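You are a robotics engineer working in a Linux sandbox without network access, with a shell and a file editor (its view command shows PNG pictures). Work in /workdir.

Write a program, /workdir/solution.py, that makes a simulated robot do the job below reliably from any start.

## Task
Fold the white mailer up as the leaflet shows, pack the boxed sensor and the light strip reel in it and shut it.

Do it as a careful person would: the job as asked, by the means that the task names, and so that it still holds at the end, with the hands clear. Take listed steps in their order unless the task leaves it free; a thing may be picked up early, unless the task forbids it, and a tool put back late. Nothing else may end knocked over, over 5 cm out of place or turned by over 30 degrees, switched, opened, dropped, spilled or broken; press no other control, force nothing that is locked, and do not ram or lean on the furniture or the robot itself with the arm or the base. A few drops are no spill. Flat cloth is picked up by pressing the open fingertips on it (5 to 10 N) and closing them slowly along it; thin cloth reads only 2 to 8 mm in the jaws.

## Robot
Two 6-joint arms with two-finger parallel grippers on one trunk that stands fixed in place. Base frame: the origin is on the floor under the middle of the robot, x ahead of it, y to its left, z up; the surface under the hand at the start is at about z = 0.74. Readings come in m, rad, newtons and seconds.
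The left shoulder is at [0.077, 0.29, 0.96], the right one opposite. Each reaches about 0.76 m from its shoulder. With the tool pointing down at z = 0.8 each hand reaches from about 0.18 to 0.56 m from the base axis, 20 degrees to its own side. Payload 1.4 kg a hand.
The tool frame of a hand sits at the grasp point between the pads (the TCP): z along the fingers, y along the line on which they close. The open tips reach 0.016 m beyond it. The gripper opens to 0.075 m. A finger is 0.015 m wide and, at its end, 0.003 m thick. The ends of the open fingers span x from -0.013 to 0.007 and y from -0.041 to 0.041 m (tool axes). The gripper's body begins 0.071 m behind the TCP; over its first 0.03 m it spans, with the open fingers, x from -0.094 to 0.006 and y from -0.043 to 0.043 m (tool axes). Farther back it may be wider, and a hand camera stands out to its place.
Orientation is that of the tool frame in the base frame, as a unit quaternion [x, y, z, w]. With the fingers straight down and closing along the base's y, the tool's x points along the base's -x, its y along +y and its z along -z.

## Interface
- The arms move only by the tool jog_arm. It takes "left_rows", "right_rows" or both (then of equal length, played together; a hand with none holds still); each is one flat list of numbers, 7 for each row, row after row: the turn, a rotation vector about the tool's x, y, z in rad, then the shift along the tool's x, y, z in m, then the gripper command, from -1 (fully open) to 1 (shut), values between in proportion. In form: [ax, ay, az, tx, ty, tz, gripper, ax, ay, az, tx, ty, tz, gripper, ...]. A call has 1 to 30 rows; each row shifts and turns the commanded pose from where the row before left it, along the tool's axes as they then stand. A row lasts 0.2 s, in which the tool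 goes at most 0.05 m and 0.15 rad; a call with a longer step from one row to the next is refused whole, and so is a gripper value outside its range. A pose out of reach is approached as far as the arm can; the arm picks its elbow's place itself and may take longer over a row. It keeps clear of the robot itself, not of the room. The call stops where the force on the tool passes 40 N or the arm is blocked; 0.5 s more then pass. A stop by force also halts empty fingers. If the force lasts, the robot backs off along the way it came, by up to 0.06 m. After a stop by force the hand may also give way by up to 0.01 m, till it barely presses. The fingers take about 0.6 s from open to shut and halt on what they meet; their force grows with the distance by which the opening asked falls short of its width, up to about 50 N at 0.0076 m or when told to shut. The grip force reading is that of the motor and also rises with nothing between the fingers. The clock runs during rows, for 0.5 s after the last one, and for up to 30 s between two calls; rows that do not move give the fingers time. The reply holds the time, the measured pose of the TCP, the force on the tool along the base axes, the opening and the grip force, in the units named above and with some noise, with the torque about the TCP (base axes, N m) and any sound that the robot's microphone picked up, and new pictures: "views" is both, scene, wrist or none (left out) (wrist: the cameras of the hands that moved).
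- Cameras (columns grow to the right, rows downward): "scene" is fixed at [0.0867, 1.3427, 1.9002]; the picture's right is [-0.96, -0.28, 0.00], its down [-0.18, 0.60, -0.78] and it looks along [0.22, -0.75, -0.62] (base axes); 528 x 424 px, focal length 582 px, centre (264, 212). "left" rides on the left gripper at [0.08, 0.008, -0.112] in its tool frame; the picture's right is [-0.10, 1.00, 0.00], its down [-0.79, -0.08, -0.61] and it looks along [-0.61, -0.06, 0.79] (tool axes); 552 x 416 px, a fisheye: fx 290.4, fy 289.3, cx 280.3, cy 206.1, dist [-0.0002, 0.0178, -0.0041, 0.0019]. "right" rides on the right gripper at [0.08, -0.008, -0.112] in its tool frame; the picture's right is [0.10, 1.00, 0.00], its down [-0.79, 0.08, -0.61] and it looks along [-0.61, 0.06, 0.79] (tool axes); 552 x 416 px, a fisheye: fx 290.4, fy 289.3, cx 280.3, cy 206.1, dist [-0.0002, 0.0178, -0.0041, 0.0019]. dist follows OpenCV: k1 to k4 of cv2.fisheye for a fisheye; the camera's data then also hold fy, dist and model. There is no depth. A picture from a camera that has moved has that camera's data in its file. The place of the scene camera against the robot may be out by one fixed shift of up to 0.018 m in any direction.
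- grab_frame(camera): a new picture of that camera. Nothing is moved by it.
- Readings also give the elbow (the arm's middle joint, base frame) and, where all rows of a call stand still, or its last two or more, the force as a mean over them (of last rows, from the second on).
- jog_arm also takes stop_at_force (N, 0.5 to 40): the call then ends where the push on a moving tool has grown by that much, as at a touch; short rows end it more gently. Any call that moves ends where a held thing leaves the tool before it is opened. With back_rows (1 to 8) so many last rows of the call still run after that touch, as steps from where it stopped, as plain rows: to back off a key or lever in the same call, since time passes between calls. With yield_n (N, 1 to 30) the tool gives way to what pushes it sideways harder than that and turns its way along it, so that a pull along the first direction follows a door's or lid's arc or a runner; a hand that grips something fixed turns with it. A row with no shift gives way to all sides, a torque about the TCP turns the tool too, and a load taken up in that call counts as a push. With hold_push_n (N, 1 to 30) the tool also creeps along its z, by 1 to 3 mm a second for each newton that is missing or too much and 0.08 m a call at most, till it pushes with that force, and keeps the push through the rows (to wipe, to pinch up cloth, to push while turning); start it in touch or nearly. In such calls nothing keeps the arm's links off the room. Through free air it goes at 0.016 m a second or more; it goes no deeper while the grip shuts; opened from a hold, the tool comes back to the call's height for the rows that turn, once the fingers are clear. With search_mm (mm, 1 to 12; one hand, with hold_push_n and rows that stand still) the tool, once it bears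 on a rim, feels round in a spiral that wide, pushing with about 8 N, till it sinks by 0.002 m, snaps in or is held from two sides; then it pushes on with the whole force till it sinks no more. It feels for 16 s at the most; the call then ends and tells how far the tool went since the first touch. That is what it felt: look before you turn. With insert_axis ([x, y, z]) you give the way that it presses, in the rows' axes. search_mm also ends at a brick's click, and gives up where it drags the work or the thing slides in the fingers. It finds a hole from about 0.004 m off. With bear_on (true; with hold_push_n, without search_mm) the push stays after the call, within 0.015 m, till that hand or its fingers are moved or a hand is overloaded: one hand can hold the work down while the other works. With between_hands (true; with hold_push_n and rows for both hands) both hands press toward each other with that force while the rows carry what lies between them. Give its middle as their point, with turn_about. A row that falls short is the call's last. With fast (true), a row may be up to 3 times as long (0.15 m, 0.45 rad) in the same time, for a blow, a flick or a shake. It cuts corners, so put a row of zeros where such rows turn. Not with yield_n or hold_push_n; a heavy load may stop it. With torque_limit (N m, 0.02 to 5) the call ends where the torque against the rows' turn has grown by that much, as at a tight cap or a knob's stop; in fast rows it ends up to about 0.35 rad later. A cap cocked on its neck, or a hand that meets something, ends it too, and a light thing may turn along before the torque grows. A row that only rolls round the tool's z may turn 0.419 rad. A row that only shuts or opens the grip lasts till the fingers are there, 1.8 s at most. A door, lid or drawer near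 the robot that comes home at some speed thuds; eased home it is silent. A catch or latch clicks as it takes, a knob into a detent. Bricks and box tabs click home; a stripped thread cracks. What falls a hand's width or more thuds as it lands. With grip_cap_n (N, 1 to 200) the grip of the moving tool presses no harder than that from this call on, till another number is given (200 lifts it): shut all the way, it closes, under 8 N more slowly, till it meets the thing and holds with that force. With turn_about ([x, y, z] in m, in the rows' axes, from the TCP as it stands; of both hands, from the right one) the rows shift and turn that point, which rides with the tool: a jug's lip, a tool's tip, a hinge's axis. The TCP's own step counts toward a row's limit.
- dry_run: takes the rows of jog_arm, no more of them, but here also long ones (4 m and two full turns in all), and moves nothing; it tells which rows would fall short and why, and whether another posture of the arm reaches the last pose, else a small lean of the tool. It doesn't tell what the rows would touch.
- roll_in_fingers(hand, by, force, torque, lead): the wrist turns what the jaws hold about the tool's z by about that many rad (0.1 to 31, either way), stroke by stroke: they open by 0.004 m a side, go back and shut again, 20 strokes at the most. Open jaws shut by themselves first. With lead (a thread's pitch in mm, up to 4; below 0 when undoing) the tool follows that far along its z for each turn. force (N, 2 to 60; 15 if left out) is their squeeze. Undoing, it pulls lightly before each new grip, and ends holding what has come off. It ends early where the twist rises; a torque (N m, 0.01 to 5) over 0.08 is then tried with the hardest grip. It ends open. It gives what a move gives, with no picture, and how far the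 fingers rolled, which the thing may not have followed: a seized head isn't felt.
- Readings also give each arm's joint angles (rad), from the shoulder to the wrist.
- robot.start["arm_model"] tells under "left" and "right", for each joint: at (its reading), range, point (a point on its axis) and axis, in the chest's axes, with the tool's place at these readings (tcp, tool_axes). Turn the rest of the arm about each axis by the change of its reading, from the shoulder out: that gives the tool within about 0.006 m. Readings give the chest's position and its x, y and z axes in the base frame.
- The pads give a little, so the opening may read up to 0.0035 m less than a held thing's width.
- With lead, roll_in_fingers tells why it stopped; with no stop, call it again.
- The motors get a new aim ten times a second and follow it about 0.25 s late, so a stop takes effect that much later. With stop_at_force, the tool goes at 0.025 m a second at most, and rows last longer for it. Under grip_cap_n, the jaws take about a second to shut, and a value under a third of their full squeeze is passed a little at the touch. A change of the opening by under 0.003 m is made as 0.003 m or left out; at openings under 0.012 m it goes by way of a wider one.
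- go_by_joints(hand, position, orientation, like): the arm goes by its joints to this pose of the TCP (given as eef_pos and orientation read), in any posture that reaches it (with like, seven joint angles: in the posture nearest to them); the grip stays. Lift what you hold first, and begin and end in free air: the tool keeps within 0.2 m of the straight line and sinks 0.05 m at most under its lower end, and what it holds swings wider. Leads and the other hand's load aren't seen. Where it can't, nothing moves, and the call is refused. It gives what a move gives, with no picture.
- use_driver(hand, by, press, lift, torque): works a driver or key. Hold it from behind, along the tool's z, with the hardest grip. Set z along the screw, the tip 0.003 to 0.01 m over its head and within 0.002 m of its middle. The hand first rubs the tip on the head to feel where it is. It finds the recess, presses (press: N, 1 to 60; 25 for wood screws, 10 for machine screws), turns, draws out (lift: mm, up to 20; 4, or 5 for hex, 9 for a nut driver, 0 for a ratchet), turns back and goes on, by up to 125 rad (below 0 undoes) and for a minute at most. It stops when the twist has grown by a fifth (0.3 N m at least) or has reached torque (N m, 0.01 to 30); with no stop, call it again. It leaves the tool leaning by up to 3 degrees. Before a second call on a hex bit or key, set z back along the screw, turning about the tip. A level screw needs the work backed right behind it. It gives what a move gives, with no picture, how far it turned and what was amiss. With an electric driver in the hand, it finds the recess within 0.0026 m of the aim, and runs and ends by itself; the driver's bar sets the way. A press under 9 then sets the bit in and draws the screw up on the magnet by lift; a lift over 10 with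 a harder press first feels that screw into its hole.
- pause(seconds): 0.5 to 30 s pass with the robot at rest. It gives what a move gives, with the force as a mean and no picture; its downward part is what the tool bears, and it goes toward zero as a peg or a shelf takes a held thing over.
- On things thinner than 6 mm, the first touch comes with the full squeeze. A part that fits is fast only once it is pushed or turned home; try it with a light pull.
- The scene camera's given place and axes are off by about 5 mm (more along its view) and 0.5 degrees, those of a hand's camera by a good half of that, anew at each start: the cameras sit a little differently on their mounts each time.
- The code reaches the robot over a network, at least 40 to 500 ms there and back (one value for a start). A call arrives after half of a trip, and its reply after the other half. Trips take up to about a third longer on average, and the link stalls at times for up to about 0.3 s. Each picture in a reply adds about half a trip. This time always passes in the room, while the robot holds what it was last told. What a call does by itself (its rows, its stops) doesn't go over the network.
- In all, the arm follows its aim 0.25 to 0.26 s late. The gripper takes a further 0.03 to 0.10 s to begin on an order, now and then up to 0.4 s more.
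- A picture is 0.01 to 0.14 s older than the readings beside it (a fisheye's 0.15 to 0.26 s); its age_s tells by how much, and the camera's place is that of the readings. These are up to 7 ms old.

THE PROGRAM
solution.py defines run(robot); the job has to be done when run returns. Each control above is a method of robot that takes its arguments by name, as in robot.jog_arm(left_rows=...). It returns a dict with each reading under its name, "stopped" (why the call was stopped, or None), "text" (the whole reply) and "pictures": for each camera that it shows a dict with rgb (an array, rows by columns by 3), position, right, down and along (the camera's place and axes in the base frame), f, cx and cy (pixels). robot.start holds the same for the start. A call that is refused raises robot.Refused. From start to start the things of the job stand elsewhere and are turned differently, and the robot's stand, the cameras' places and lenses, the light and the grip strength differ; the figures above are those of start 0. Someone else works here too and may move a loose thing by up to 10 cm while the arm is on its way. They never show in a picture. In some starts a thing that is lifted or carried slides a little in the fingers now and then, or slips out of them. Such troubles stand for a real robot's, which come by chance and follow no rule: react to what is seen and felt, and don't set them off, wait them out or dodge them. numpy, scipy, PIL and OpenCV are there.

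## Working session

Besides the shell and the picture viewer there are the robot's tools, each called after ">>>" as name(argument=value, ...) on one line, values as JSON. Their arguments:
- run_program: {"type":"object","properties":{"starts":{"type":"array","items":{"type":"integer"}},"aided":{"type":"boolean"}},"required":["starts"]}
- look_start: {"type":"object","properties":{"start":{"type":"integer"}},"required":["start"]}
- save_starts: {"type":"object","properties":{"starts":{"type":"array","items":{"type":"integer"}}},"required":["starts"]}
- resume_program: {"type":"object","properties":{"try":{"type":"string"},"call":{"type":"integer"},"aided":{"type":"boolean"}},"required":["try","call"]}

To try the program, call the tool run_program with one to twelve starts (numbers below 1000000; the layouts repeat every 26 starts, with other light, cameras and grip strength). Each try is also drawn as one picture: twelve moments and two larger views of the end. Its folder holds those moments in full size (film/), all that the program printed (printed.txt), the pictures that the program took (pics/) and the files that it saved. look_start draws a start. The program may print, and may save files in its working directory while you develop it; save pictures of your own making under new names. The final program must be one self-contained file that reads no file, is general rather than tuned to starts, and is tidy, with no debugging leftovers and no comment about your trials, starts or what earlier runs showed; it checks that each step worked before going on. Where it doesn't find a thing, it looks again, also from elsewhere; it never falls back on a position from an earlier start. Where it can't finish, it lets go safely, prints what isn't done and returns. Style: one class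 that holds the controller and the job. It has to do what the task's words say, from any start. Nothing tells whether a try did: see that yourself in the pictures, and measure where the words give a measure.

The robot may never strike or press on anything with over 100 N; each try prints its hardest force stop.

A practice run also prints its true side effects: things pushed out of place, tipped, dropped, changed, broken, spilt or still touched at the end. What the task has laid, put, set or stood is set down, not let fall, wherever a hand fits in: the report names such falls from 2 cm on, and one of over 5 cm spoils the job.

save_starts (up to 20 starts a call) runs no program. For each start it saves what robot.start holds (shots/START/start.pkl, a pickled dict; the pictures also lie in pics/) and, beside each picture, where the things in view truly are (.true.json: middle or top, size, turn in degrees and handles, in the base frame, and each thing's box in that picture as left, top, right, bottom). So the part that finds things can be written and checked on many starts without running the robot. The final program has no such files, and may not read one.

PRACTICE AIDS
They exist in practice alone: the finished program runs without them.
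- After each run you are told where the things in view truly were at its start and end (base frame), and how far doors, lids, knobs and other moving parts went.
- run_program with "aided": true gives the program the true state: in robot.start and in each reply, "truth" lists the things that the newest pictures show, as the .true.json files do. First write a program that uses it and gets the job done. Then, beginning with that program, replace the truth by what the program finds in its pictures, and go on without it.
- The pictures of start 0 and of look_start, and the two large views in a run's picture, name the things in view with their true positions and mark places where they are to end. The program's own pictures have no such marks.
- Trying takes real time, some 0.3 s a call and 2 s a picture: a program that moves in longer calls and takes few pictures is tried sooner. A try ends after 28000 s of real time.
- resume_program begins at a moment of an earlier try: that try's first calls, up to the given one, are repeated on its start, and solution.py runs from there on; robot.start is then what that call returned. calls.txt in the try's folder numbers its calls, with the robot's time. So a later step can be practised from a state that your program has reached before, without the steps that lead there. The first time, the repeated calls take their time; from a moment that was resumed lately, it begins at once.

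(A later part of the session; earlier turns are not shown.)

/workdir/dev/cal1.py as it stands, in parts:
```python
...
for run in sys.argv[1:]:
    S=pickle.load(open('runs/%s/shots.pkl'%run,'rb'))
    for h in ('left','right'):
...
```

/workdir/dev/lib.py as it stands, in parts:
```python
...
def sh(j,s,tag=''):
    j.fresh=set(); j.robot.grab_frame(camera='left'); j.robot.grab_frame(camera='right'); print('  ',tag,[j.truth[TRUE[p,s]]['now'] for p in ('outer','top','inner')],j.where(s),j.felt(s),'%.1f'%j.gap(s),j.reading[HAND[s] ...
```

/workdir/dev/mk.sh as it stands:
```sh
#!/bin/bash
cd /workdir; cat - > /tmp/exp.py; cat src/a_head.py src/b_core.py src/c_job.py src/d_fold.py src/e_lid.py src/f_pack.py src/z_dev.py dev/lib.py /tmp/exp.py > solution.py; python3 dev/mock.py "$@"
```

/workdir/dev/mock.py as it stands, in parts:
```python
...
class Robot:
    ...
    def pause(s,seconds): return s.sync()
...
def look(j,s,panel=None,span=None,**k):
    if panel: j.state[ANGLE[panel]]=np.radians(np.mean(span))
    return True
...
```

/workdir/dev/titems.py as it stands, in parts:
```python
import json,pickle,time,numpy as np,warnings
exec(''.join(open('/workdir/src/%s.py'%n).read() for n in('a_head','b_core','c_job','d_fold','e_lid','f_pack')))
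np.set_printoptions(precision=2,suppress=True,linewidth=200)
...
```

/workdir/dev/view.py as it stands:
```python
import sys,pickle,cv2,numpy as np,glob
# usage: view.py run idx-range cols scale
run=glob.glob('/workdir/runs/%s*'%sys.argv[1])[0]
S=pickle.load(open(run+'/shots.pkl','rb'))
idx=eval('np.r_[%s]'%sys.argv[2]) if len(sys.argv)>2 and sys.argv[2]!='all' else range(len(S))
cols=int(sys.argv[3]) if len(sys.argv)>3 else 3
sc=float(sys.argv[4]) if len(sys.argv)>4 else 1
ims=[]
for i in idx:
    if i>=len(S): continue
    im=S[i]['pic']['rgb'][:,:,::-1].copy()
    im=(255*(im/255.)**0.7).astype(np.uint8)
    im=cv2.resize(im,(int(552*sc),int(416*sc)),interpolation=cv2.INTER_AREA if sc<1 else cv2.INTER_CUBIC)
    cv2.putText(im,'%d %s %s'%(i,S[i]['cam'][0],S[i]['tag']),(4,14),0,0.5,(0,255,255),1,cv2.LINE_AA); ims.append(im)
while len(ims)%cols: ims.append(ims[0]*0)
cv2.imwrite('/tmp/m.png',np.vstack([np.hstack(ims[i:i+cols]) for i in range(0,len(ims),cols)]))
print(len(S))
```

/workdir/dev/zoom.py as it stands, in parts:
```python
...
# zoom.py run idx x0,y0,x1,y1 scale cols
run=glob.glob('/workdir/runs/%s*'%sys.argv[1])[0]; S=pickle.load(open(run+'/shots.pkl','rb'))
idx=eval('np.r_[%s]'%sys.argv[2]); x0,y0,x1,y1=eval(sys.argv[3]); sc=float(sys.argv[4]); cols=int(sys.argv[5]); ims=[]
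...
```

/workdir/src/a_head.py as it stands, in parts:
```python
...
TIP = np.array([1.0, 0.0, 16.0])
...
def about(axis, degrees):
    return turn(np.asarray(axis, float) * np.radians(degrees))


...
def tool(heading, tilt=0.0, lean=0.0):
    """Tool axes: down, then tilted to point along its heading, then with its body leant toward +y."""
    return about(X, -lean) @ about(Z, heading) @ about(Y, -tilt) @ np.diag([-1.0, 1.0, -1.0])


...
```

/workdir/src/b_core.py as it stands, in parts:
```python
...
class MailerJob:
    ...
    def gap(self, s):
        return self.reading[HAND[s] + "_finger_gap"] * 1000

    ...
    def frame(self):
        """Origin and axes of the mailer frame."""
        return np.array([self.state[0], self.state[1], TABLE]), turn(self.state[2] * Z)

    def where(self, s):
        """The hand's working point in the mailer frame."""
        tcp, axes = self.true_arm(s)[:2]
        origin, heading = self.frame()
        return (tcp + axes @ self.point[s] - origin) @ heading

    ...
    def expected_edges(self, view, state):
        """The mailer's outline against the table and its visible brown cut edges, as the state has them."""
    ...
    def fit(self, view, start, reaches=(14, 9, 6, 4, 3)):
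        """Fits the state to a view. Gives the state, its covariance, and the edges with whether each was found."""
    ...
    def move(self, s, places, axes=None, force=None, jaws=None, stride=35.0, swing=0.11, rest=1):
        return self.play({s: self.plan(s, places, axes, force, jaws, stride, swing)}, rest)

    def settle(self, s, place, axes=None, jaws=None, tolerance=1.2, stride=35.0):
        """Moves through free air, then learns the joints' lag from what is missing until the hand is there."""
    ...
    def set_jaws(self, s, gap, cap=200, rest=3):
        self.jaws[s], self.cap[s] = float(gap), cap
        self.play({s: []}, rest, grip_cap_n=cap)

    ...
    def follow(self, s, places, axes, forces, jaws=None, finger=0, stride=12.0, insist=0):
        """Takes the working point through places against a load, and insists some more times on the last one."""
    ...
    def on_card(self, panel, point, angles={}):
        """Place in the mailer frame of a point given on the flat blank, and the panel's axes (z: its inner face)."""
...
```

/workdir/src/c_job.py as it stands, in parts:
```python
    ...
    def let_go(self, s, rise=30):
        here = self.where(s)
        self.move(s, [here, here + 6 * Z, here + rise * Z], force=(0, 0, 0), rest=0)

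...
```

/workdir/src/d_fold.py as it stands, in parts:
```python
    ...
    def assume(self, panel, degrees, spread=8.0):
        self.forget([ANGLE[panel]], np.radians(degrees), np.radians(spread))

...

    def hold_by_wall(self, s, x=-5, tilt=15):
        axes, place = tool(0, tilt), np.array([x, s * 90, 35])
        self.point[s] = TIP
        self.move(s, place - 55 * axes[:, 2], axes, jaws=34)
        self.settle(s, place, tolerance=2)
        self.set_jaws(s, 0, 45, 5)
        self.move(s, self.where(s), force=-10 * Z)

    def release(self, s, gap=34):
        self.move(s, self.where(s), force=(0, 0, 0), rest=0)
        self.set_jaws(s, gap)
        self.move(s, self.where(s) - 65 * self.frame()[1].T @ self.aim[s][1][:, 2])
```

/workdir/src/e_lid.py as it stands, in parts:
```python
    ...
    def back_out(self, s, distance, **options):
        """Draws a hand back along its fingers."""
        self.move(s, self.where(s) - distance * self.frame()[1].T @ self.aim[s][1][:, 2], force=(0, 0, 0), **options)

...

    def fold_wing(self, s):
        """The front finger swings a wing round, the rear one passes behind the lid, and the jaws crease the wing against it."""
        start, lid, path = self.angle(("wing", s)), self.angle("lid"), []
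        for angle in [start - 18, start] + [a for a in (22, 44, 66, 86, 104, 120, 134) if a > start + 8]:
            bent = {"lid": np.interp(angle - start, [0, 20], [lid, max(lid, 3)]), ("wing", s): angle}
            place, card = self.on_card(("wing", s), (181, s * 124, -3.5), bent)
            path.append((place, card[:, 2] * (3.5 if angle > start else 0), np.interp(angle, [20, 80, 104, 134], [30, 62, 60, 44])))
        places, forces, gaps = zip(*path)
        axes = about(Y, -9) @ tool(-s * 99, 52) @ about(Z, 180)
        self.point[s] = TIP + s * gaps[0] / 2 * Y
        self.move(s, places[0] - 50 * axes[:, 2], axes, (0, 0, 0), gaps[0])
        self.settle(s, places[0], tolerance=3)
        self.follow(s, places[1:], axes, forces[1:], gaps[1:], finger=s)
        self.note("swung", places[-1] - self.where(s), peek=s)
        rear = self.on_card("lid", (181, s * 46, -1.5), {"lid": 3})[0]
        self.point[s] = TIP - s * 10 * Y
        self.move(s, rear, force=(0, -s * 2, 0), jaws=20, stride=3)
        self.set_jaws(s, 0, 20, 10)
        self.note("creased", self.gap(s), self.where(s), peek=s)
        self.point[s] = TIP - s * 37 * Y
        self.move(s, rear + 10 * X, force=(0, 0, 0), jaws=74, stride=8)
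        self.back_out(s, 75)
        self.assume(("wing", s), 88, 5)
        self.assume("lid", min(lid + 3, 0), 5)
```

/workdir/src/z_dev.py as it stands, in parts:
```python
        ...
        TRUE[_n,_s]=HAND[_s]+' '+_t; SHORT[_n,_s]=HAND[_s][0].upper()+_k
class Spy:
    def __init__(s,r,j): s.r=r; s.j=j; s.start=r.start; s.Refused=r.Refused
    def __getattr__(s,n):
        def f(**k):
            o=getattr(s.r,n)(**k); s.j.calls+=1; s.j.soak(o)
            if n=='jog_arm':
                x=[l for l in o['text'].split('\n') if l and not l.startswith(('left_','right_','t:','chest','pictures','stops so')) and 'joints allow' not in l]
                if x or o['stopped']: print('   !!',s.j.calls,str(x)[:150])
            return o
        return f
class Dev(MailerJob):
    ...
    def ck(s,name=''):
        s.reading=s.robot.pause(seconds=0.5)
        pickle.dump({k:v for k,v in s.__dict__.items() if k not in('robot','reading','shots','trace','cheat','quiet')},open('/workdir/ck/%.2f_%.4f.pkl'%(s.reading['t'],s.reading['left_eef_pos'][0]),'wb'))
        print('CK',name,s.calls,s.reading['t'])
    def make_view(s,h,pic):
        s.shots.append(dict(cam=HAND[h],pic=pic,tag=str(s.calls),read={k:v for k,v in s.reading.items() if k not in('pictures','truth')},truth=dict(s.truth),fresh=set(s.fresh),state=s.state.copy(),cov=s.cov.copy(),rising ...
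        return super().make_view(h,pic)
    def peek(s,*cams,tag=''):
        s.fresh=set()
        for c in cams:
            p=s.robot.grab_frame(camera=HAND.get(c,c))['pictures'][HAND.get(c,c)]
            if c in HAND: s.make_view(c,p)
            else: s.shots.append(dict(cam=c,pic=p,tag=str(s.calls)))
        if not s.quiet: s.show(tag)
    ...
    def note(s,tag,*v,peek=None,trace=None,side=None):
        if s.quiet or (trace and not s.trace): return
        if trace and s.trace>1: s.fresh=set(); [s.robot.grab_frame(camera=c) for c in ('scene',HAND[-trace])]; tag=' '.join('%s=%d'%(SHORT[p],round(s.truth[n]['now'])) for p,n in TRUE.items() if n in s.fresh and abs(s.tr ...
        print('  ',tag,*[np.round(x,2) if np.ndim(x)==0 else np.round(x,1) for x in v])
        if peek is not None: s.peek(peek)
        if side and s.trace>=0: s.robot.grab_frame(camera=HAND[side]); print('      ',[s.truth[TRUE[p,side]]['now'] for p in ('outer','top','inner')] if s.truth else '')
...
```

>>> resume_program(try="075_start11", call=563, aided=true)

```text
start 11: the program ran to its end; ended at 748 s after 44 calls; force stops 0; side effects: kit mailer right side is still touched; kit mailer right inner is still touched; picture: runs/076_start11/film.png
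truly, at the start (base frame, m): white mailer middle [0.413, 0.002, 0.741], turned -74.0 degrees; boxed sensor middle [0.352, 0.436, 0.749], turned -175.0 degrees; white mailer inside top [0.417, 0.003, 0.743], turned -74.0 degrees; light strip reel middle [0.461, -0.386, 0.748], turned -156.0 degrees; white mailer right front ear middle [0.36, -0.132, 0.741], turned to -0.0 degrees (shut 90.0, open 0.0); white mailer right outer wall middle [0.447, -0.118, 0.741], turned to -0.0 degrees (shut 90.0, open 0.0); white mailer right wall top middle [0.456, -0.152, 0.741], turned to 0.0 degrees (shut 90.0, open 0.0); white mailer right inner wall middle [0.465, -0.185, 0.741], turned to 0.0 degrees (shut 90.0, open 0.0); white mailer left inner wall middle [0.361, 0.189, 0.741], turned to 0.0 degrees (shut 90.0, open 0.0); white mailer left wall top middle [0.37, 0.156, 0.741], turned to 0.0 degrees (shut 90.0, open 0.0); white mailer front wall middle [0.329, -0.021, 0.741], turned to 0.0 degrees (shut 90.0, open 0.0); white mailer left outer wall middle [0.379, 0.123, 0.741], turned to -0.0 degrees (shut 90.0, open 0.0); white mailer left front ear middle [0.299, 0.09, 0.741], turned to -0.0 degrees (shut 90.0, open 0.0); white mailer left back ear middle [0.466, 0.136, 0.741], turned to 0.0 degrees (shut 90.0, open 0.0); white mailer right back ear middle [0.527, -0.085, 0.741], turned to 0.0 degrees (shut 90.0, open 0.0); white mailer back wall middle [0.498, 0.026, 0.741], turned to -0.0 degrees (shut 90.0, open 0.0)
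truly, at the end (base frame, m): white mailer middle [0.41, -0.013, 0.741], turned -99.0 degrees; boxed sensor middle [0.413, 0.03, 0.752], turned 170.0 degrees; white mailer inside top [0.414, -0.014, 0.743], turned -99.0 degrees; light strip reel middle [0.406, -0.05, 0.751], turned -165.0 degrees; white mailer right front ear middle [0.364, -0.097, 0.772], turned to 89.5 degrees (shut 90.0, open 0.0); white mailer right inner wall middle [0.396, -0.099, 0.774], turned to 95.6 degrees (shut 90.0, open 0.0); white mailer right outer wall middle [0.395, -0.105, 0.773], turned to 89.8 degrees (shut 90.0, open 0.0); white mailer right wall top middle [0.395, -0.102, 0.805], turned to 84.9 degrees (shut 90.0, open 0.0); white mailer left lid wing middle [0.476, 0.082, 0.86], turned to 13.4 degrees (shut 90.0, open 0.0); white mailer front wall middle [0.354, -0.004, 0.773], turned to 89.4 degrees (shut 90.0, open 0.0); white mailer right lid wing middle [0.448, -0.126, 0.86], turned to -0.5 degrees (shut 90.0, open 0.0); white mailer back wall middle [0.465, -0.022, 0.773], turned to 91.0 degrees (shut 90.0, open 0.0); white mailer left wall top middle [0.424, 0.076, 0.804], turned to 92.9 degrees (shut 90.0, open 0.0); white mailer tuck flap middle [0.441, -0.018, 0.928], turned to 60.8 degrees (shut 90.0, open 0.0); white mailer lid middle [0.465, -0.022, 0.859], turned to -1.2 degrees (shut 90.0, open 0.0); white mailer left outer wall middle [0.425, 0.079, 0.773], turned to 89.6 degrees (shut 90.0, open 0.0)
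truly, parts that move: white mailer right front ear turns from 90 (shut) to 0 (open) degrees: -0 at the start, -0 to 89.7 on the way, 89.5 at the end; white mailer right outer wall turns from 90 (shut) to 0 (open) degrees: -0 at the start, -0 to 90.2 on the way, 89.8 at the end; white mailer right wall top turns from 90 (shut) to 0 (open) degrees: 0 at the start, 0 to 84.9 on the way, 84.9 at the end; white mailer right inner wall turns from 90 (shut) to 0 (open) degrees: 0 at the start, 0 to 95.7 on the way, 95.6 at the end; white mailer left inner wall turns from 90 (shut) to 0 (open) degrees: 0 at the start, 0 to 86.4 on the way, 86.4 at the end; white mailer left wall top turns from 90 (shut) to 0 (open) degrees: 0 at the start, 0 to 93 on the way, 92.9 at the end; white mailer front wall turns from 90 (shut) to 0 (open) degrees: 0 at the start, 0 to 89.4 on the way, 89.4 at the end; white mailer left outer wall turns from 90 (shut) to 0 (open) degrees: -0 at the start, -0 to 89.6 on the way, 89.6 at the end
  #0 look F=89(90) B=89(89) LID=-17(-17) Lt=93(93) Lw=26(26) Rfe=90(90) Rbe=90(90) Ro=90(89) Rt=84(84) Ri=95(95) | 407 -10 -5.8 d [-2.7 -1.1] 0.8 
  #1 look F=89(90) B=89(90) LID=-17(-17) Lt=93(93) Li=86(86) Lw=26(27) Rfe=90(90) Rbe=90(90) Ro=90(90) Rt=85(84) Ri=96(95) | 408 -8 -5.5 d [-4.3 -4. ] -0.5 
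   gap 2.2
   peak [ 92.6  58.9 158.7]
  #2  F=89 B=87 LID=-35 TUCK=115 Lt=93 Lw=26 Rfe=90 Rbe=90 Ro=90 Rt=85 Ri=96 | 408 -8 -5.5 d [-4.3 -4. ] -0.5 
  #3 look F=89(90) B=90(90) LID=-13(-12) Lt=93(93) Li=86(86) Lw=26(26) Rfe=90(90) Rbe=90(90) Ro=90(90) Rt=85(85) Ri=96(96) | 406 -10 -6.2 d [-0.9 -2.1] 0.2 
CK tuck 584 717.8
  #4 look F=89(89) B=90(90) LID=-13(-13) Lt=93(93) Li=86(86) Lw=26(26) Rfe=90(90) Rbe=90(90) Ro=90(90) Rt=85(85) Ri=96(96) | 412 -11 -4.6 d [-7.2 -0.6] -1.4 
   swung [-6.8 -3.2 -1.7]
  #5  F=89 LID=-9 TUCK=61 Lo=90 Lt=93 Li=86 Lw=29 Rfe=90 Ro=90 Rt=85 Ri=96 | 412 -11 -4.6 d [-7.2 -0.6] -2.4 
   creased 2.7 [ 60.8  45.6 126.7]
  #6  F=89 B=91 LID=6 TUCK=61 Lo=90 Lt=93 Li=86 Lw=-2 Rfe=90 Ro=90 Rt=85 Ri=96 | 412 -11 -4.6 d [-2.2 -1.6] -4.4 
  #7 LOOKFAIL F=89 B=91 LID=-1 TUCK=61 Lo=90 Lt=93 Lw=13 Rfe=90 Ro=90 Rt=85 Ri=96 | 412 -11 -4.6 d [-2.2 -1.6] -4.4 
   again True [413.7 -12.1] -9.0
CK w1 607 747.8
```

```bash
cd /workdir; python3 dev/view.py 076 2:8 3 0.8; python3 - <<'E'
import cv2,glob,numpy as np
a=cv2.imread('/tmp/m.png'); f=sorted(glob.glob('/workdir/runs/076*/film/*'))[5:10]
print(f)
b=np.hstack([cv2.resize(cv2.imread(x)[0:260,170:430],(264,264)) for x in f]); b=cv2.resize(b,(a.shape[1],264)); cv2.imwrite('/tmp/m.png',np.vstack([a,b]))
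E
```

```text
9
['/workdir/runs/076_start11/film/05_687s.png', '/workdir/runs/076_start11/film/06_687s.png', '/workdir/runs/076_start11/film/07_723s.png', '/workdir/runs/076_start11/film/08_723s.png', '/workdir/runs/076_start11/film/09_723s.png']
```

View /tmp/m.png

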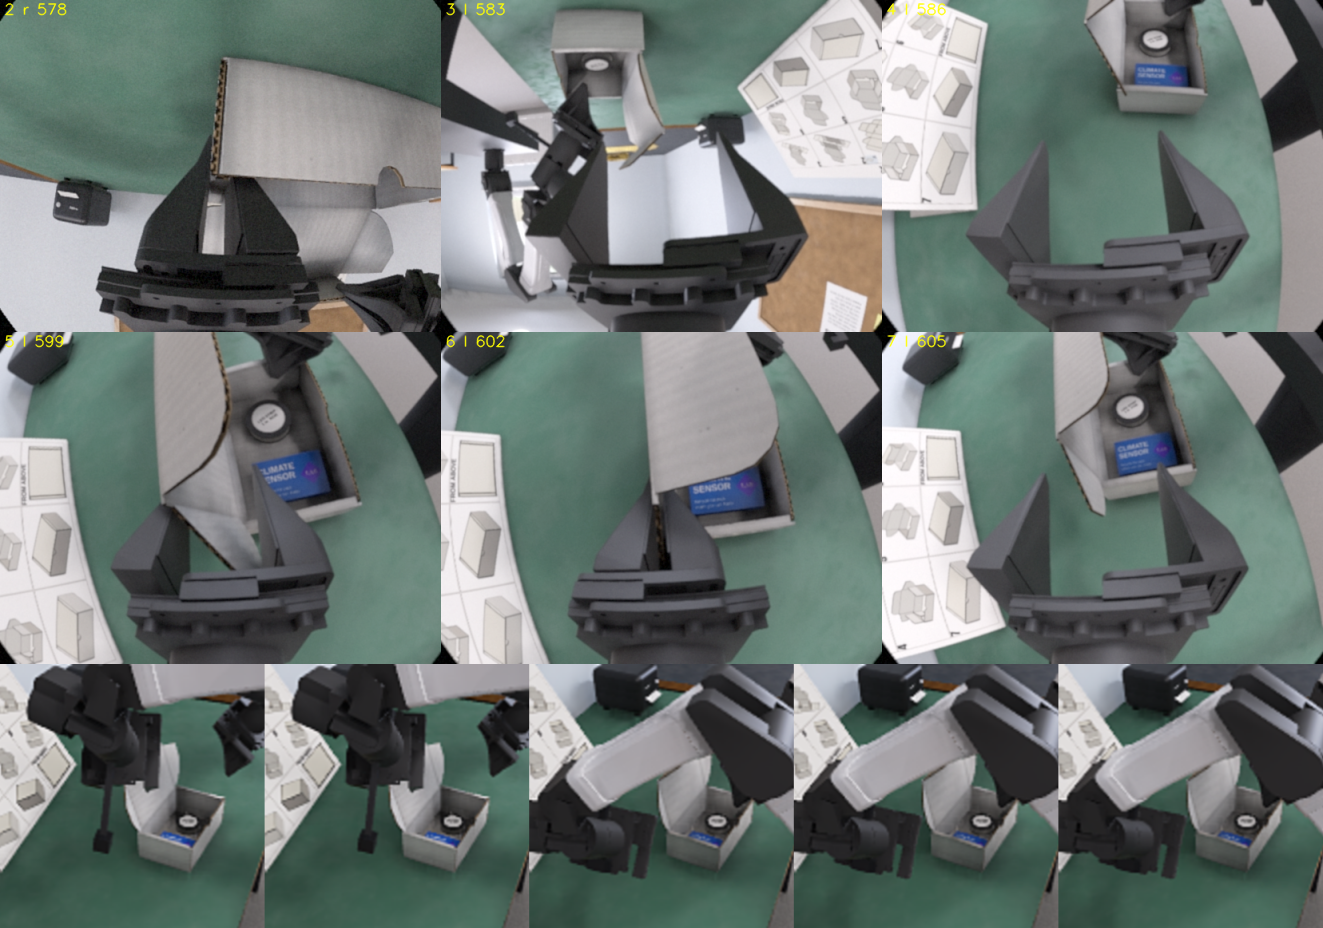

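```bash
cd /workdir; python3 - <<'E'
p='/workdir/src/e_lid.py'; s=open(p).read()
a=s.index('    def fold_wing')
s=s[:a]+'''    def wing_swing(self, s):
        """Places of the front fingertip, forces and openings with which it swings a wing in."""
        start, lid, path = self.angle(("wing", s)), self.angle("lid"), []
        for angle in [start - 22, start] + [a for a in (22, 44, 66, 84, 100, 116, 132) if a > start + 8]:
            push = np.interp(angle - start, [0, 25], [0, 4.2])
            give = 3.2 * push * max(np.cos(np.radians(angle)), 0) + np.interp(angle, [100, 132], [0, max(3 - lid, 0)])
            place, card = self.on_card(("wing", s), (173, s * 116, -3.5), {"lid": lid + give, ("wing", s): angle})
            path.append((place, push * card[:, 2], np.interp(angle, [20, 66, 84, 100, 116, 132], [36, 56, 56, 50, 39, 33])))
        return zip(*path)

    def fold_wing(self, s):
        """The front finger swings a wing round, the rear one passes behind the lid, and the jaws crease the wing against it."""
        axes, lid = about(Y, -9) @ tool(-s * 99, 52) @ about(Z, 180), self.angle("lid")
        places, forces, gaps = self.wing_swing(s)
        self.point[s] = TIP + s * gaps[0] / 2 * Y
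        self.move(s, places[0] - 45 * axes[:, 2], axes, (0, 0, 0), gaps[0], rest=2)
        self.look(s)
        places, forces, gaps = self.wing_swing(s)
        self.settle(s, places[0], tolerance=3)
        self.follow(s, places[1:], axes, forces[1:], gaps[1:], finger=s)
        self.note("swung", places[-1] - self.where(s), peek=s)
        rear = self.on_card("lid", (177, s * 52, -1.5), {"lid": 3})[0]
        self.point[s] = TIP - s * 11 * Y
        self.move(s, rear, force=(0, -s * 2, 0), jaws=22, stride=5)
        self.set_jaws(s, 0, 25, 10)
        self.note("creased", self.gap(s), self.where(s), peek=s)
        self.point[s] = TIP - s * 37 * Y
        self.move(s, rear + 10 * X, force=(0, 0, 0), jaws=74, stride=8)
        self.back_out(s, 75)
        self.assume(("wing", s), 88, 5)
        self.assume("lid", (lid + 3) / 2, 5)
'''
open(p,'w').write(s)
E
cat >> dev/lib.py <<'E'
def roll_over(j,s,place,start,end):
    j.point[s]=TIP; j.move(s,[place]*3,[start@about(Z,a) for a in np.linspace(0,end,4)[1:]],swing=0.14,rest=0)
E
bash dev/mk.sh ck717.8 <<'E'
def exp(j):
    j.trace=2
    roll_over(j,1,(60,200,180),tool(-80,50),-180)
    j.fold_wing(1); j.look(1); j.ck('w1')
E
```

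```text
4:fold_wing l Lw=1 LID=1
4:fold_wing/back_out l Lw=1
mock t=22
```

>>> resume_program(try="076_start11", call=584, aided=true)

```text
start 11: the program ran to its end; ended at 747 s after 36 calls; force stops 0; side effects: kit mailer right side is still touched; kit mailer right inner is still touched; picture: runs/077_start11/film.png
truly, at the start (base frame, m): white mailer middle [0.413, 0.002, 0.741], turned -74.0 degrees; boxed sensor middle [0.352, 0.436, 0.749], turned -175.0 degrees; white mailer inside top [0.417, 0.003, 0.743], turned -74.0 degrees; light strip reel middle [0.461, -0.386, 0.748], turned -156.0 degrees; white mailer right front ear middle [0.36, -0.132, 0.741], turned to -0.0 degrees (shut 90.0, open 0.0); white mailer right outer wall middle [0.447, -0.118, 0.741], turned to -0.0 degrees (shut 90.0, open 0.0); white mailer right wall top middle [0.456, -0.152, 0.741], turned to 0.0 degrees (shut 90.0, open 0.0); white mailer right inner wall middle [0.465, -0.185, 0.741], turned to 0.0 degrees (shut 90.0, open 0.0); white mailer left inner wall middle [0.361, 0.189, 0.741], turned to 0.0 degrees (shut 90.0, open 0.0); white mailer left wall top middle [0.37, 0.156, 0.741], turned to 0.0 degrees (shut 90.0, open 0.0); white mailer front wall middle [0.329, -0.021, 0.741], turned to 0.0 degrees (shut 90.0, open 0.0); white mailer left outer wall middle [0.379, 0.123, 0.741], turned to -0.0 degrees (shut 90.0, open 0.0); white mailer left front ear middle [0.299, 0.09, 0.741], turned to -0.0 degrees (shut 90.0, open 0.0); white mailer left back ear middle [0.466, 0.136, 0.741], turned to 0.0 degrees (shut 90.0, open 0.0); white mailer right back ear middle [0.527, -0.085, 0.741], turned to 0.0 degrees (shut 90.0, open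 0.0); white mailer back wall middle [0.498, 0.026, 0.741], turned to -0.0 degrees (shut 90.0, open 0.0)
truly, at the end (base frame, m): white mailer middle [0.407, -0.013, 0.741], turned -97.0 degrees; boxed sensor middle [0.409, 0.03, 0.752], turned 172.0 degrees; white mailer inside top [0.411, -0.014, 0.743], turned -97.0 degrees; light strip reel middle [0.405, -0.05, 0.751], turned -163.0 degrees; white mailer right front ear middle [0.364, -0.098, 0.772], turned to 89.6 degrees (shut 90.0, open 0.0); white mailer right inner wall middle [0.396, -0.099, 0.774], turned to 95.6 degrees (shut 90.0, open 0.0); white mailer right outer wall middle [0.395, -0.106, 0.773], turned to 90.1 degrees (shut 90.0, open 0.0); white mailer right wall top middle [0.395, -0.102, 0.805], turned to 84.9 degrees (shut 90.0, open 0.0); white mailer left lid wing middle [0.45, 0.061, 0.86], turned to 96.0 degrees (shut 90.0, open 0.0); white mailer front wall middle [0.35, -0.006, 0.773], turned to 89.4 degrees (shut 90.0, open 0.0); white mailer right lid wing middle [0.45, -0.125, 0.86], turned to -0.5 degrees (shut 90.0, open 0.0); white mailer back wall middle [0.462, -0.02, 0.773], turned to 91.0 degrees (shut 90.0, open 0.0); white mailer left wall top middle [0.418, 0.076, 0.804], turned to 92.9 degrees (shut 90.0, open 0.0); white mailer tuck flap middle [0.44, -0.018, 0.928], turned to 60.9 degrees (shut 90.0, open 0.0); white mailer lid middle [0.463, -0.02, 0.859], turned to -2.5 degrees (shut 90.0, open 0.0); white mailer left outer wall middle [0.419, 0.08, 0.773], turned to 89.6 degrees (shut 90.0, open 0.0)
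truly, parts that move: white mailer right front ear turns from 90 (shut) to 0 (open) degrees: -0 at the start, -0 to 89.8 on the way, 89.6 at the end; white mailer right outer wall turns from 90 (shut) to 0 (open) degrees: -0 at the start, -0 to 90.3 on the way, 90.1 at the end; white mailer right wall top turns from 90 (shut) to 0 (open) degrees: 0 at the start, 0 to 84.9 on the way, 84.9 at the end; white mailer right inner wall turns from 90 (shut) to 0 (open) degrees: 0 at the start, 0 to 95.7 on the way, 95.6 at the end; white mailer left inner wall turns from 90 (shut) to 0 (open) degrees: 0 at the start, 0 to 86.4 on the way, 86.4 at the end; white mailer left wall top turns from 90 (shut) to 0 (open) degrees: 0 at the start, 0 to 93 on the way, 92.9 at the end; white mailer front wall turns from 90 (shut) to 0 (open) degrees: 0 at the start, 0 to 89.4 on the way, 89.4 at the end; white mailer left outer wall turns from 90 (shut) to 0 (open) degrees: -0 at the start, -0 to 89.6 on the way, 89.6 at the end
  #0 LOOKFAIL F=89 B=90 LID=-13 TUCK=61 Lt=93 Lw=26 Rfe=90 Rbe=90 Ro=90 Rt=85 Ri=96 | 406 -10 -6.2 d [-0.9 -2.1] 0.2 
   again False [405.9  -9.9] -6.2
   Lw=34 [ 56.1 114.1 119.3] [-2.8 -0.4 -2.9] [0. 0. 0.]
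   LID=-10 Lw=62 [ 40.3 108.9 119.8] [ 7.1  3.2 -0.4] [-2.5 -2.2 -0.1]
   LID=-10 Lw=76 [ 33.3  99.  121.2] [ 3.   3.1 -1.5] [-1.  -3.5 -0.2]
   Lw=85 [ 33.6  89.  123.4] [-2.2 -0.1  0.8] [ 0.7 -3.3 -0.4]
   Lw=101 [ 34.4  79.5 124.1] [-7.2  0.7 -2.2] [ 1.4 -3.1 -0.4]
   Lw=111 [ 28.4  70.2 120.4] [-9.9 -3.3 -3.7] [ 1.3 -2.3 -0.4]
   LID=-6 Lw=125 [ 25.5  61.9 116.3] [-9.  -3.4 -4.7] [ 0.9 -2.2 -0.5]
   swung [-9.  -3.4 -4.7]
  #2  F=89 LID=-6 TUCK=61 Lo=90 Lt=93 Li=86 Lw=125 Rfe=90 Ro=90 Rt=85 Ri=96 | 406 -10 -6.2 d [-0.9 -2.1] 0.2 
   creased 5.8 [ 61.7  53.8 124.8]
  #3  F=89 LID=5 TUCK=61 Lo=90 Lt=93 Li=86 Lw=172 Rfe=90 Ro=90 Rt=85 Ri=96 | 406 -10 -6.2 d [ 1.1 -3.1] -0.8 
  #4 look F=89(90) B=91(91) LID=-2(-2) TUCK=61(61) Lo=90(90) Lt=93(93) Lw=96(88) Rfe=90(90) Ro=90(90) Rt=85(85) Ri=96(96) | 406 -12 -7.2 d [ 1.  -0.6] 0.2 
CK w1 620 746.9
```

```bash
cd /workdir; python3 - <<'E'
p='/workdir/src/d_fold.py'; s=open(p).read()
s=s.replace('''    def hold_by_wall(self, s, x=-5, tilt=15):
        axes, place = tool(0, tilt), np.array([x, s * 90, 35])''','''    def hold_by_wall(self, s, x=-5, z=35, tilt=15):
        axes, place = tool(0, tilt), np.array([x, s * 90, z])''')
open(p,'w').write(s)
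E
cat >> src/e_lid.py <<'E'

    def corner_path(self, s, steps):
        """Places of the front fingertip on the tuck flap, tool axes, forces, and openings that put the rear one on the lid."""
        path = []
        for lid, tuck, play in steps:
            angles, pitch = {"lid": lid, "tuck": tuck}, np.interp(lid, [0, 20, 70], [3, 3, 38])
            place, flap = self.on_card("tuck", (273, s * 15, -1.5), angles)
            corner, top = self.on_card("lid", (229.5, 0, -1.5), angles)
            gap = (place - corner) @ top[:, 2] / np.cos(np.radians(lid - pitch)) + play
            force = np.interp(tuck, [60, 115], [0, 4.5]) * flap[:, 2] + 3 * (play == 0) * top[:, 2]
            path.append((place, about(Y, -pitch) @ tool(-s * 90, 35), force, min(gap, 72)))
        return zip(*path)

    def lower_lid(self, s):
        lid, tuck = self.angle("lid"), self.angle("tuck")
        steps = [(lid, tuck - 20, 30)] + [(lid + 2, a, 22) for a in np.linspace(tuck + 5, 120, 4)] + [(a, 122, 0) for a in (8, 18, 28, 40, 52, 62, 69)]
        places, axes, forces, gaps = self.corner_path(s, steps)
        self.point[s] = TIP - s * gaps[0] / 2 * Y
        self.settle(s, [places[0] + [0, s * 40, 25], places[0]], axes[0], gaps[0], tolerance=3)
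        self.follow(s, places[1:], axes[1:], forces[1:], gaps[1:], finger=-s)
        self.note("lowered", self.gap(s), peek=-s)
        self.point[s] = TIP + s * gaps[-1] / 2 * Y
        for lid, pitch, gap in (72, 22, 56), (78, 8, 66), (86, 0, 70), (90, 0, 70):
            place, top = self.on_card("lid", (193, s * 15, -4), {"lid": lid})
            self.point[s] = TIP + s * gap / 2 * Y
            self.move(s, place, about(Y, -pitch) @ tool(-s * 90, 35), 5 * top[:, 2], gap, stride=6, rest=0)
            self.note("pushed", place - self.where(s), peek=-s)
        self.move(s, [place] * 2, force=np.outer([-12, -20], Z), rest=3)
        self.note("pressed", place - self.where(s), peek=-s)
        self.let_go(s, 60)
        self.assume("lid", 90, 2)
        self.assume("tuck", 90, 2)
E
bash dev/mk.sh ck746.9 <<'E'
def exp(j):
    j.release(-1); j.point={1:TIP,-1:TIP}
    j.move(-1,[(-60,-200,170),(40,-210,190)],tool(80,50)); roll_over(j,-1,(60,-200,180),tool(80,50),180)
    j.move(1,(0,230,180)); j.move(1,[(0,230,180)]*3,[tool(-90,45)@about(Z,-130),tool(-80,40)@about(Z,-60),tool(-45,40)],swing=0.14,rest=0)
    j.move(1,(-75,100,115),tool(0,45),jaws=34); j.look(1)
    j.hold_by_wall(1,-22,44,45); j.fold_wing(-1); j.look(-1); j.ck('w2')
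    j.release(1); j.point={1:TIP,-1:TIP}; j.move(-1,(0,-230,160)); j.move(1,[(-70,190,190),(0,150,230)],tool(-80,30),jaws=70); j.look(1); j.look(-1); j.ck('ready')
    j.trace=2; j.lower_lid(1); j.look(1); j.look(-1); j.robot.pause(seconds=5); j.peek(-1)
E
```

```text
2:release r Rfe=3 Ro=1 Rt=1 Ri=1
6:hold_by_wall l trunk=14 Lt=2 Li=4 Lo=4
6:fold_wing r Rw=1 LID=0
6:fold_wing/back_out r Rw=4
7:release l Lt=2 Li=4 trunk=12 cmdtrunk=15
8:lower_lid l TUCK=1 LID=3 Lw=2
8:lower_lid/let_go l Lw=2 TUCK=1
mock t=78
```

```bash
cd /workdir; python3 - <<'E'
p='/workdir/src/d_fold.py'; s=open(p).read()
s=s.replace("self.move(s, place - 55 * axes[:, 2], axes, jaws=34)","self.move(s, place + [-10, 0, 55], axes, jaws=34)")
s=s.replace("self.move(s, self.where(s) - 65 * self.frame()[1].T @ self.aim[s][1][:, 2])\n","self.move(s, self.where(s) + [-10, 0, 60])\n") if s.rstrip().endswith("self.aim[s][1][:, 2])") else s
open(p,'w').write(s); print(s[-420:])
E
sed -i 's/(-75,100,115)/(-40,100,115)/; s/(-70,190,190)/(-40,190,190)/' /tmp/exp.py; cp /tmp/exp.py /tmp/e2.py; bash dev/mk.sh ck746.9 < /tmp/e2.py
```

```text
), np.array([x, s * 90, z])
        self.point[s] = TIP
        self.move(s, place + [-10, 0, 55], axes, jaws=34)
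        self.settle(s, place, tolerance=2)
        self.set_jaws(s, 0, 45, 5)
        self.move(s, self.where(s), force=-10 * Z)

    def release(self, s, gap=34):
        self.move(s, self.where(s), force=(0, 0, 0), rest=0)
        self.set_jaws(s, gap)
        self.move(s, self.where(s) + [-10, 0, 60])

2:release r Rfe=3 Ro=1 Rt=1 Ri=1
6:hold_by_wall l Lt=2 Li=4 Lo=4
6:fold_wing r Rw=1 LID=0
6:fold_wing/back_out r Rw=4
7:release l Lt=2 Li=4
8:lower_lid l TUCK=1 LID=3 Lw=2
8:lower_lid/let_go l Lw=2 TUCK=1
mock t=78
```

>>> resume_program(try="077_start11", call=620, aided=true)

```text
start 11: the program ran to its end; ended at 850 s after 99 calls; force stops 0; side effects: none; picture: runs/078_start11/film.png
truly, at the start (base frame, m): white mailer middle [0.413, 0.002, 0.741], turned -74.0 degrees; boxed sensor middle [0.352, 0.436, 0.749], turned -175.0 degrees; white mailer inside top [0.417, 0.003, 0.743], turned -74.0 degrees; light strip reel middle [0.461, -0.386, 0.748], turned -156.0 degrees; white mailer right front ear middle [0.36, -0.132, 0.741], turned to -0.0 degrees (shut 90.0, open 0.0); white mailer right outer wall middle [0.447, -0.118, 0.741], turned to -0.0 degrees (shut 90.0, open 0.0); white mailer right wall top middle [0.456, -0.152, 0.741], turned to 0.0 degrees (shut 90.0, open 0.0); white mailer right inner wall middle [0.465, -0.185, 0.741], turned to 0.0 degrees (shut 90.0, open 0.0); white mailer left inner wall middle [0.361, 0.189, 0.741], turned to 0.0 degrees (shut 90.0, open 0.0); white mailer left wall top middle [0.37, 0.156, 0.741], turned to 0.0 degrees (shut 90.0, open 0.0); white mailer front wall middle [0.329, -0.021, 0.741], turned to 0.0 degrees (shut 90.0, open 0.0); white mailer left outer wall middle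 [0.379, 0.123, 0.741], turned to -0.0 degrees (shut 90.0, open 0.0); white mailer left front ear middle [0.299, 0.09, 0.741], turned to -0.0 degrees (shut 90.0, open 0.0); white mailer left back ear middle [0.466, 0.136, 0.741], turned to 0.0 degrees (shut 90.0, open 0.0); white mailer right back ear middle [0.527, -0.085, 0.741], turned to 0.0 degrees (shut 90.0, open 0.0); white mailer back wall middle [0.498, 0.026, 0.741], turned to -0.0 degrees (shut 90.0, open 0.0)
truly, at the end (base frame, m): white mailer lid middle [0.386, -0.014, 0.805], turned to 88.1 degrees (shut 90.0, open 0.0); white mailer left wall top middle [0.392, 0.076, 0.804], turned to 92.8 degrees (shut 90.0, open 0.0); white mailer tuck flap middle [0.332, -0.01, 0.778], turned to 91.5 degrees (shut 90.0, open 0.0); white mailer front wall middle [0.329, -0.01, 0.773], turned to 89.1 degrees (shut 90.0, open 0.0); white mailer left lid wing middle [0.391, 0.066, 0.782], turned to 95.4 degrees (shut 90.0, open 0.0); white mailer left inner wall middle [0.392, 0.072, 0.773], turned to 86.5 degrees (shut 90.0, open 0.0); white mailer left outer wall middle [0.392, 0.08, 0.773], turned to 89.6 degrees (shut 90.0, open 0.0); white mailer back wall middle [0.441, -0.018, 0.773], turned to 91.1 degrees (shut 90.0, open 0.0); white mailer right wall top middle [0.379, -0.104, 0.804], turned to 94.9 degrees (shut 90.0, open 0.0); white mailer right lid wing middle [0.378, -0.117, 0.815], turned to -25.5 degrees (shut 90.0, open 0.0); white mailer right outer wall middle [0.379, -0.107, 0.773], turned to 89.6 degrees (shut 90.0, open 0.0)
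truly, parts that move: white mailer right front ear turns from 90 (shut) to 0 (open) degrees: -0 at the start, -0 to 89.8 on the way, 89.5 at the end; white mailer right outer wall turns from 90 (shut) to 0 (open) degrees: -0 at the start, -0 to 90.3 on the way, 89.6 at the end; white mailer right wall top turns from 90 (shut) to 0 (open) degrees: 0 at the start, 0 to 94.9 on the way, 94.9 at the end; white mailer right inner wall turns from 90 (shut) to 0 (open) degrees: 0 at the start, 0 to 95.6 on the way, 85.4 at the end; white mailer left inner wall turns from 90 (shut) to 0 (open) degrees: 0 at the start, 0 to 87.5 on the way, 86.5 at the end; white mailer left wall top turns from 90 (shut) to 0 (open) degrees: 0 at the start, 0 to 94 on the way, 92.8 at the end; white mailer front wall turns from 90 (shut) to 0 (open) degrees: 0 at the start, 0 to 89.4 on the way, 89.1 at the end; white mailer left outer wall turns from 90 (shut) to 0 (open) degrees: -0 at the start, -0 to 90.4 on the way, 89.6 at the end
0
  #7 look F=89(90) B=91(91) LID=2(3) TUCK=60(60) Lo=90(90) Lt=93(94) Lw=96(96) Rfe=90(90) Ro=90(89) Rt=84(84) Ri=96(96) Rw=20(21) | 401 -17 -8.0 d [-2.8 -2.5] -0.0 
  #8 look F=89(90) LID=2(2) TUCK=60(60) Lfe=90(90) Lo=90(90) Lt=93(93) Li=86(87) Lw=96(96) Rfe=90(90) Ro=90(89) Rt=84(84) Ri=96(96) Rw=20(20) | 401 -15 -8.4 d [-3.4 -4.3] 0.4 
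CK ready 669 815.7
   LID=6 TUCK=67 [  4.9  15.  190. ] [-0.1 -3.5 -1. ] [-0.1  0.  -0.4]
   LID=7 TUCK=83 [  1.9  15.  176.5] [ 1.3 -2.3 -0.7] [ 0.  -0.6 -2.3]
   LID=7 TUCK=106 [  3.3  15.  162.7] [-1.1 -3.   1. ] [ 1.2 -1.  -4. ]
   TUCK=118 [  9.   15.  150.1] [-12.9   1.4  -1.2] [ 2.7 -1.3 -4.4]
   LID=21 TUCK=116 [  4.7  15.  145.8] [0.4 1.  4.8] [-1.1 -1.  -4.2]
   LID=24 TUCK=115 [ -8.6  15.  135.8] [-5.9  1.4 -2.5] [-0.6 -0.5 -3. ]
   LID=29 TUCK=115 Rw=16 [-20.   15.  123.6] [-2.5  2.  -6.2] [-0.4 -0.4 -3. ]
   LID=37 TUCK=117 Rt=90 Ri=90 Rw=11 [-30.5  15.  106.6] [-4.5  2.8 -8.8] [ 0.4 -0.7 -3.8]
   LID=47 TUCK=117 Rt=92 Ri=87 Rw=4 [-37.4  15.   87.8] [-3.2  2.7 -9.7] [ 1.4 -1.1 -5.1]
   LID=63 TUCK=115 Rt=95 Ri=86 [-39.9  15.   71.3] [-0.   2.9 -4.6] [ 2.9 -2.  -7. ]
   LID=71 TUCK=114 Rt=95 Ri=86 [-40.   15.   59.6] [ 0.5  1.6 -1.2] [ 4.  -2.4 -8. ]
   lowered 44.5
  #9  F=89 B=91 LID=71 TUCK=114 Lfe=90 Lo=90 Lt=93 Lw=95 Rfe=90 Ro=90 Rt=95 Ri=86 | 401 -15 -8.4 d [ 7.6 -8.3] 5.4 
   pushed [ 6.5 -3.   4.1]
  #10  F=89 B=91 LID=72 TUCK=102 Lo=90 Lt=93 Lw=95 Rfe=90 Ro=90 Rt=95 Ri=86 Rw=-14 | 401 -15 -8.4 d [-14.4   0.7] 4.4 
   pushed [ 2.2 -3.3  3.9]
  #11  F=89 B=91 LID=78 TUCK=99 Lo=90 Lt=93 Lw=95 Rfe=90 Ro=90 Rt=95 Ri=86 Rw=-19 | 401 -15 -8.4 d [-15.4   0.7] 4.4 
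   pushed [ 0.4 -3.2  3.4]
  #12  F=89 B=91 LID=88 TUCK=92 Lo=90 Lt=93 Li=86 Lw=95 Rfe=90 Rt=95 Ri=86 Rw=-25 | 401 -15 -8.4 d [-15.4   0.7] 4.4 
   pushed [ 0.6 -3.7 -0.4]
  #13  F=89 B=91 LID=89 TUCK=91 Lo=90 Lt=93 Li=86 Lw=95 Rfe=90 Rt=95 Ri=86 Rw=-26 | 401 -15 -8.4 d [-15.4   0.7] 4.4 
   pressed [ 5.2 -8.4  6.7]
  #14  F=89 B=91 LID=89 TUCK=91 Lo=90 Lt=93 Li=86 Lw=95 Rfe=90 Rt=95 Ri=85 Rw=-26 | 401 -15 -8.4 d [-15.4   0.7] 4.4 
  #15 look F=89(90) B=91(91) LID=88(86) TUCK=92(90) Lo=90(90) Lt=93(93) Li=86(86) Lw=95(96) Ro=90(89) Rt=95(84) Rw=-26(21) | 387 -10 -3.6 d [-0.8 -4. ] -0.4 
  #16 look F=89(90) B=91(92) LID=88(87) TUCK=92(91) Lo=90(90) Lt=93(93) Li=86(86) Lw=95(95) Ro=90(89) Rt=95(95) Rw=-26(-26) | 385 -10 -3.6 d [ 1. -4.] -0.4 
  #17  F=89 B=91 LID=88 TUCK=92 Lo=90 Lt=93 Li=86 Lw=95 Ro=90 Rt=95 Rw=-26 | 385 -10 -3.6 d [ 1. -4.] -0.4
```

```bash
cd /workdir; head -14 runs/078_start11/printed.txt | cut -c1-220; grep '!!' runs/078_start11/printed.txt; python3 dev/view.py 078 0:6,9,14,15,16 5 0.5
```

```text
  #0 look F=89(89) B=91(91) LID=-3(-3) TUCK=60(61) Lfe=90(90) Lo=90(90) Lt=93(93) Li=86(86) Lw=96(96) Ro=90(90) Rt=84(85) | 409 -11 -6.1 d [-3.9 -3. ] -0.9 
  #1 LOOKFAIL F=89 B=91 LID=-4 TUCK=60 Lfe=90 Lo=90 Lt=93 Li=88 Lw=96 Ro=90 Rt=84 | 409 -11 -6.1 d [-4.9 -3. ] -0.9 
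   again False [408.9 -11. ] -6.1
   swung [-16.4   2.1  -9.7]
  #3  F=89 B=91 LID=12 TUCK=60 Lfe=90 Lo=90 Lt=93 Lw=98 Ro=90 Rt=84 Ri=96 Rw=20 | 409 -11 -6.1 d [-4.9 -1. ] -0.9 
   creased 0.0 [ 62.1 -47.5 128. ]
  #4  F=89 B=91 LID=6 TUCK=60 Lfe=90 Lo=90 Lt=93 Lw=96 Ro=90 Rt=84 Ri=96 Rw=20 | 409 -11 -6.1 d [-5.9 -1. ] -1.9 
  #5 LOOKFAIL F=89 B=91 LID=2 TUCK=60 Lfe=90 Lo=90 Lt=94 Lw=96 Ro=90 Rt=84 Ri=96 Rw=20 | 409 -11 -6.1 d [-13.9  -8. ] -3.9 
   again False [408.9 -11. ] -6.1
CK w2 661 805.0
  #7 look F=89(90) B=91(91) LID=2(3) TUCK=60(60) Lo=90(90) Lt=93(94) Lw=96(96) Rfe=90(90) Ro=90(89) Rt=84(84) Ri=96(96) Rw=20(21) | 401 -17 -8.0 d [-2.8 -2.5] -0.0 
  #8 look F=89(90) LID=2(2) TUCK=60(60) Lfe=90(90) Lo=90(90) Lt=93(93) Li=86(87) Lw=96(96) Rfe=90(90) Ro=90(89) Rt=84(84) Ri=96(96) Rw=20(20) | 401 -15 -8.4 d [-3.4 -4.3] 0.4 
CK ready 669 815.7
   LID=6 TUCK=67 [  4.9  15.  190. ] [-0.1 -3.5 -1. ] [-0.1  0.  -0.4]
18
```

View /tmp/m.png

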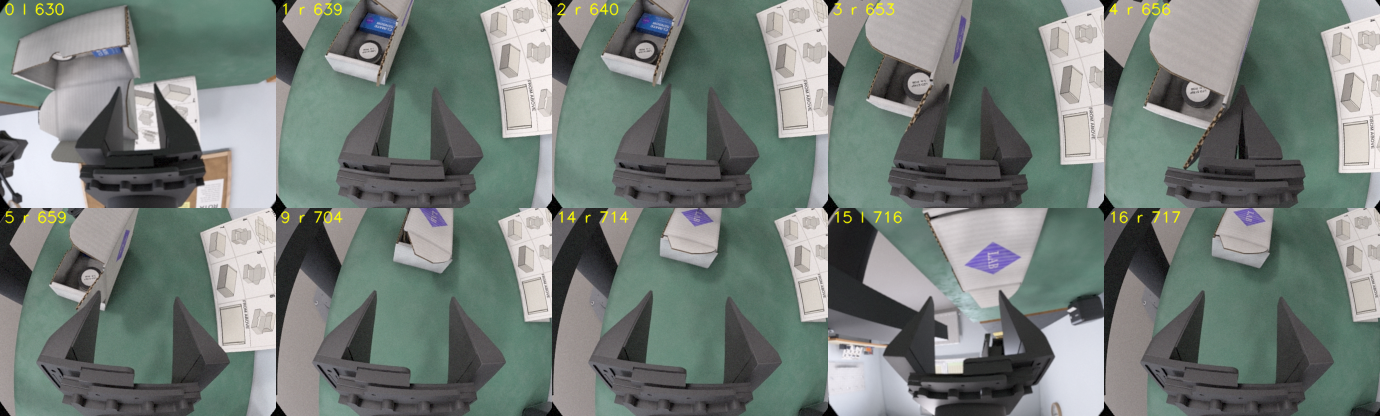

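```bash
cd /workdir; cat > dev/off.py <<'E'
import sys,pickle,glob,json,time,warnings,numpy as np
warnings.simplefilter('ignore')
exec(''.join(open('/workdir/src/%s.py'%n).read() for n in('a_head','b_core','c_job','d_fold','e_lid','f_pack')))
exec(open('/workdir/src/z_dev.py').read().split('class Spy')[0])
class R: pass
def load(run): return pickle.load(open(glob.glob('/workdir/runs/%s*'%run)[0]+'/shots.pkl','rb'))
def job(sh):
    r=R(); r.start=sh['read']; j=MailerJob(r); j.state=sh['state'].copy(); j.cov=sh['cov'].copy(); j.rising=sh['rising']; j.white=dict(sh['white']); s=1 if sh['cam']=='left' else -1
    j.note=lambda *a,**k:None; j.table_edge=sh.get('edge',228); v=j.make_view(s,sh['pic']); j.take_view=lambda s:v
    return j,s,v
def draw(j,v,state,e=None,sc=1.0,txt=''):
    im=(255*(v['picture']['rgb'][:,:,::-1]/255.)**0.7).astype(np.uint8); im=cv2.resize(im,None,fx=sc,fy=sc,interpolation=cv2.INTER_CUBIC)
    if e is None: e=j.expected_edges(v,state); e['found']=np.ones(len(e['rim']),bool)
    for p,f,r in zip(e['pixel'],e['found'],e['rim']): cv2.circle(im,tuple(np.round((p+0.5)*sc).astype(int)),1,((255,255,0) if r else (0,255,0)) if f else (0,0,255),-1)
    cv2.putText(im,txt,(4,14),0,0.5,(0,255,255),1,cv2.LINE_AA); return im
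def mosaic(ims,cols):
    while len(ims)%cols: ims.append(ims[0]*0)
    cv2.imwrite('/tmp/m.png',np.vstack([np.hstack(ims[i:i+cols]) for i in range(0,len(ims),cols)]))
E
cat > /tmp/t.py <<'E'
exec(open('/workdir/dev/off.py').read())
ims=[]
for run,i in(('077',0),('078',1),('078',5)):
    j,s,v=job(load(run)[i]); st,cov,e=j.fit(v,j.state); ims+=[draw(j,v,j.state,sc=1.2)[:330,:600],draw(j,v,st,e,1.2,'%d/%d'%(e['found'][~e['rim']].sum(),(~e['rim']).sum()))[:330,:600]]
mosaic(ims,2)
E
python3 /tmp/t.py
```

```text
(no output)
```

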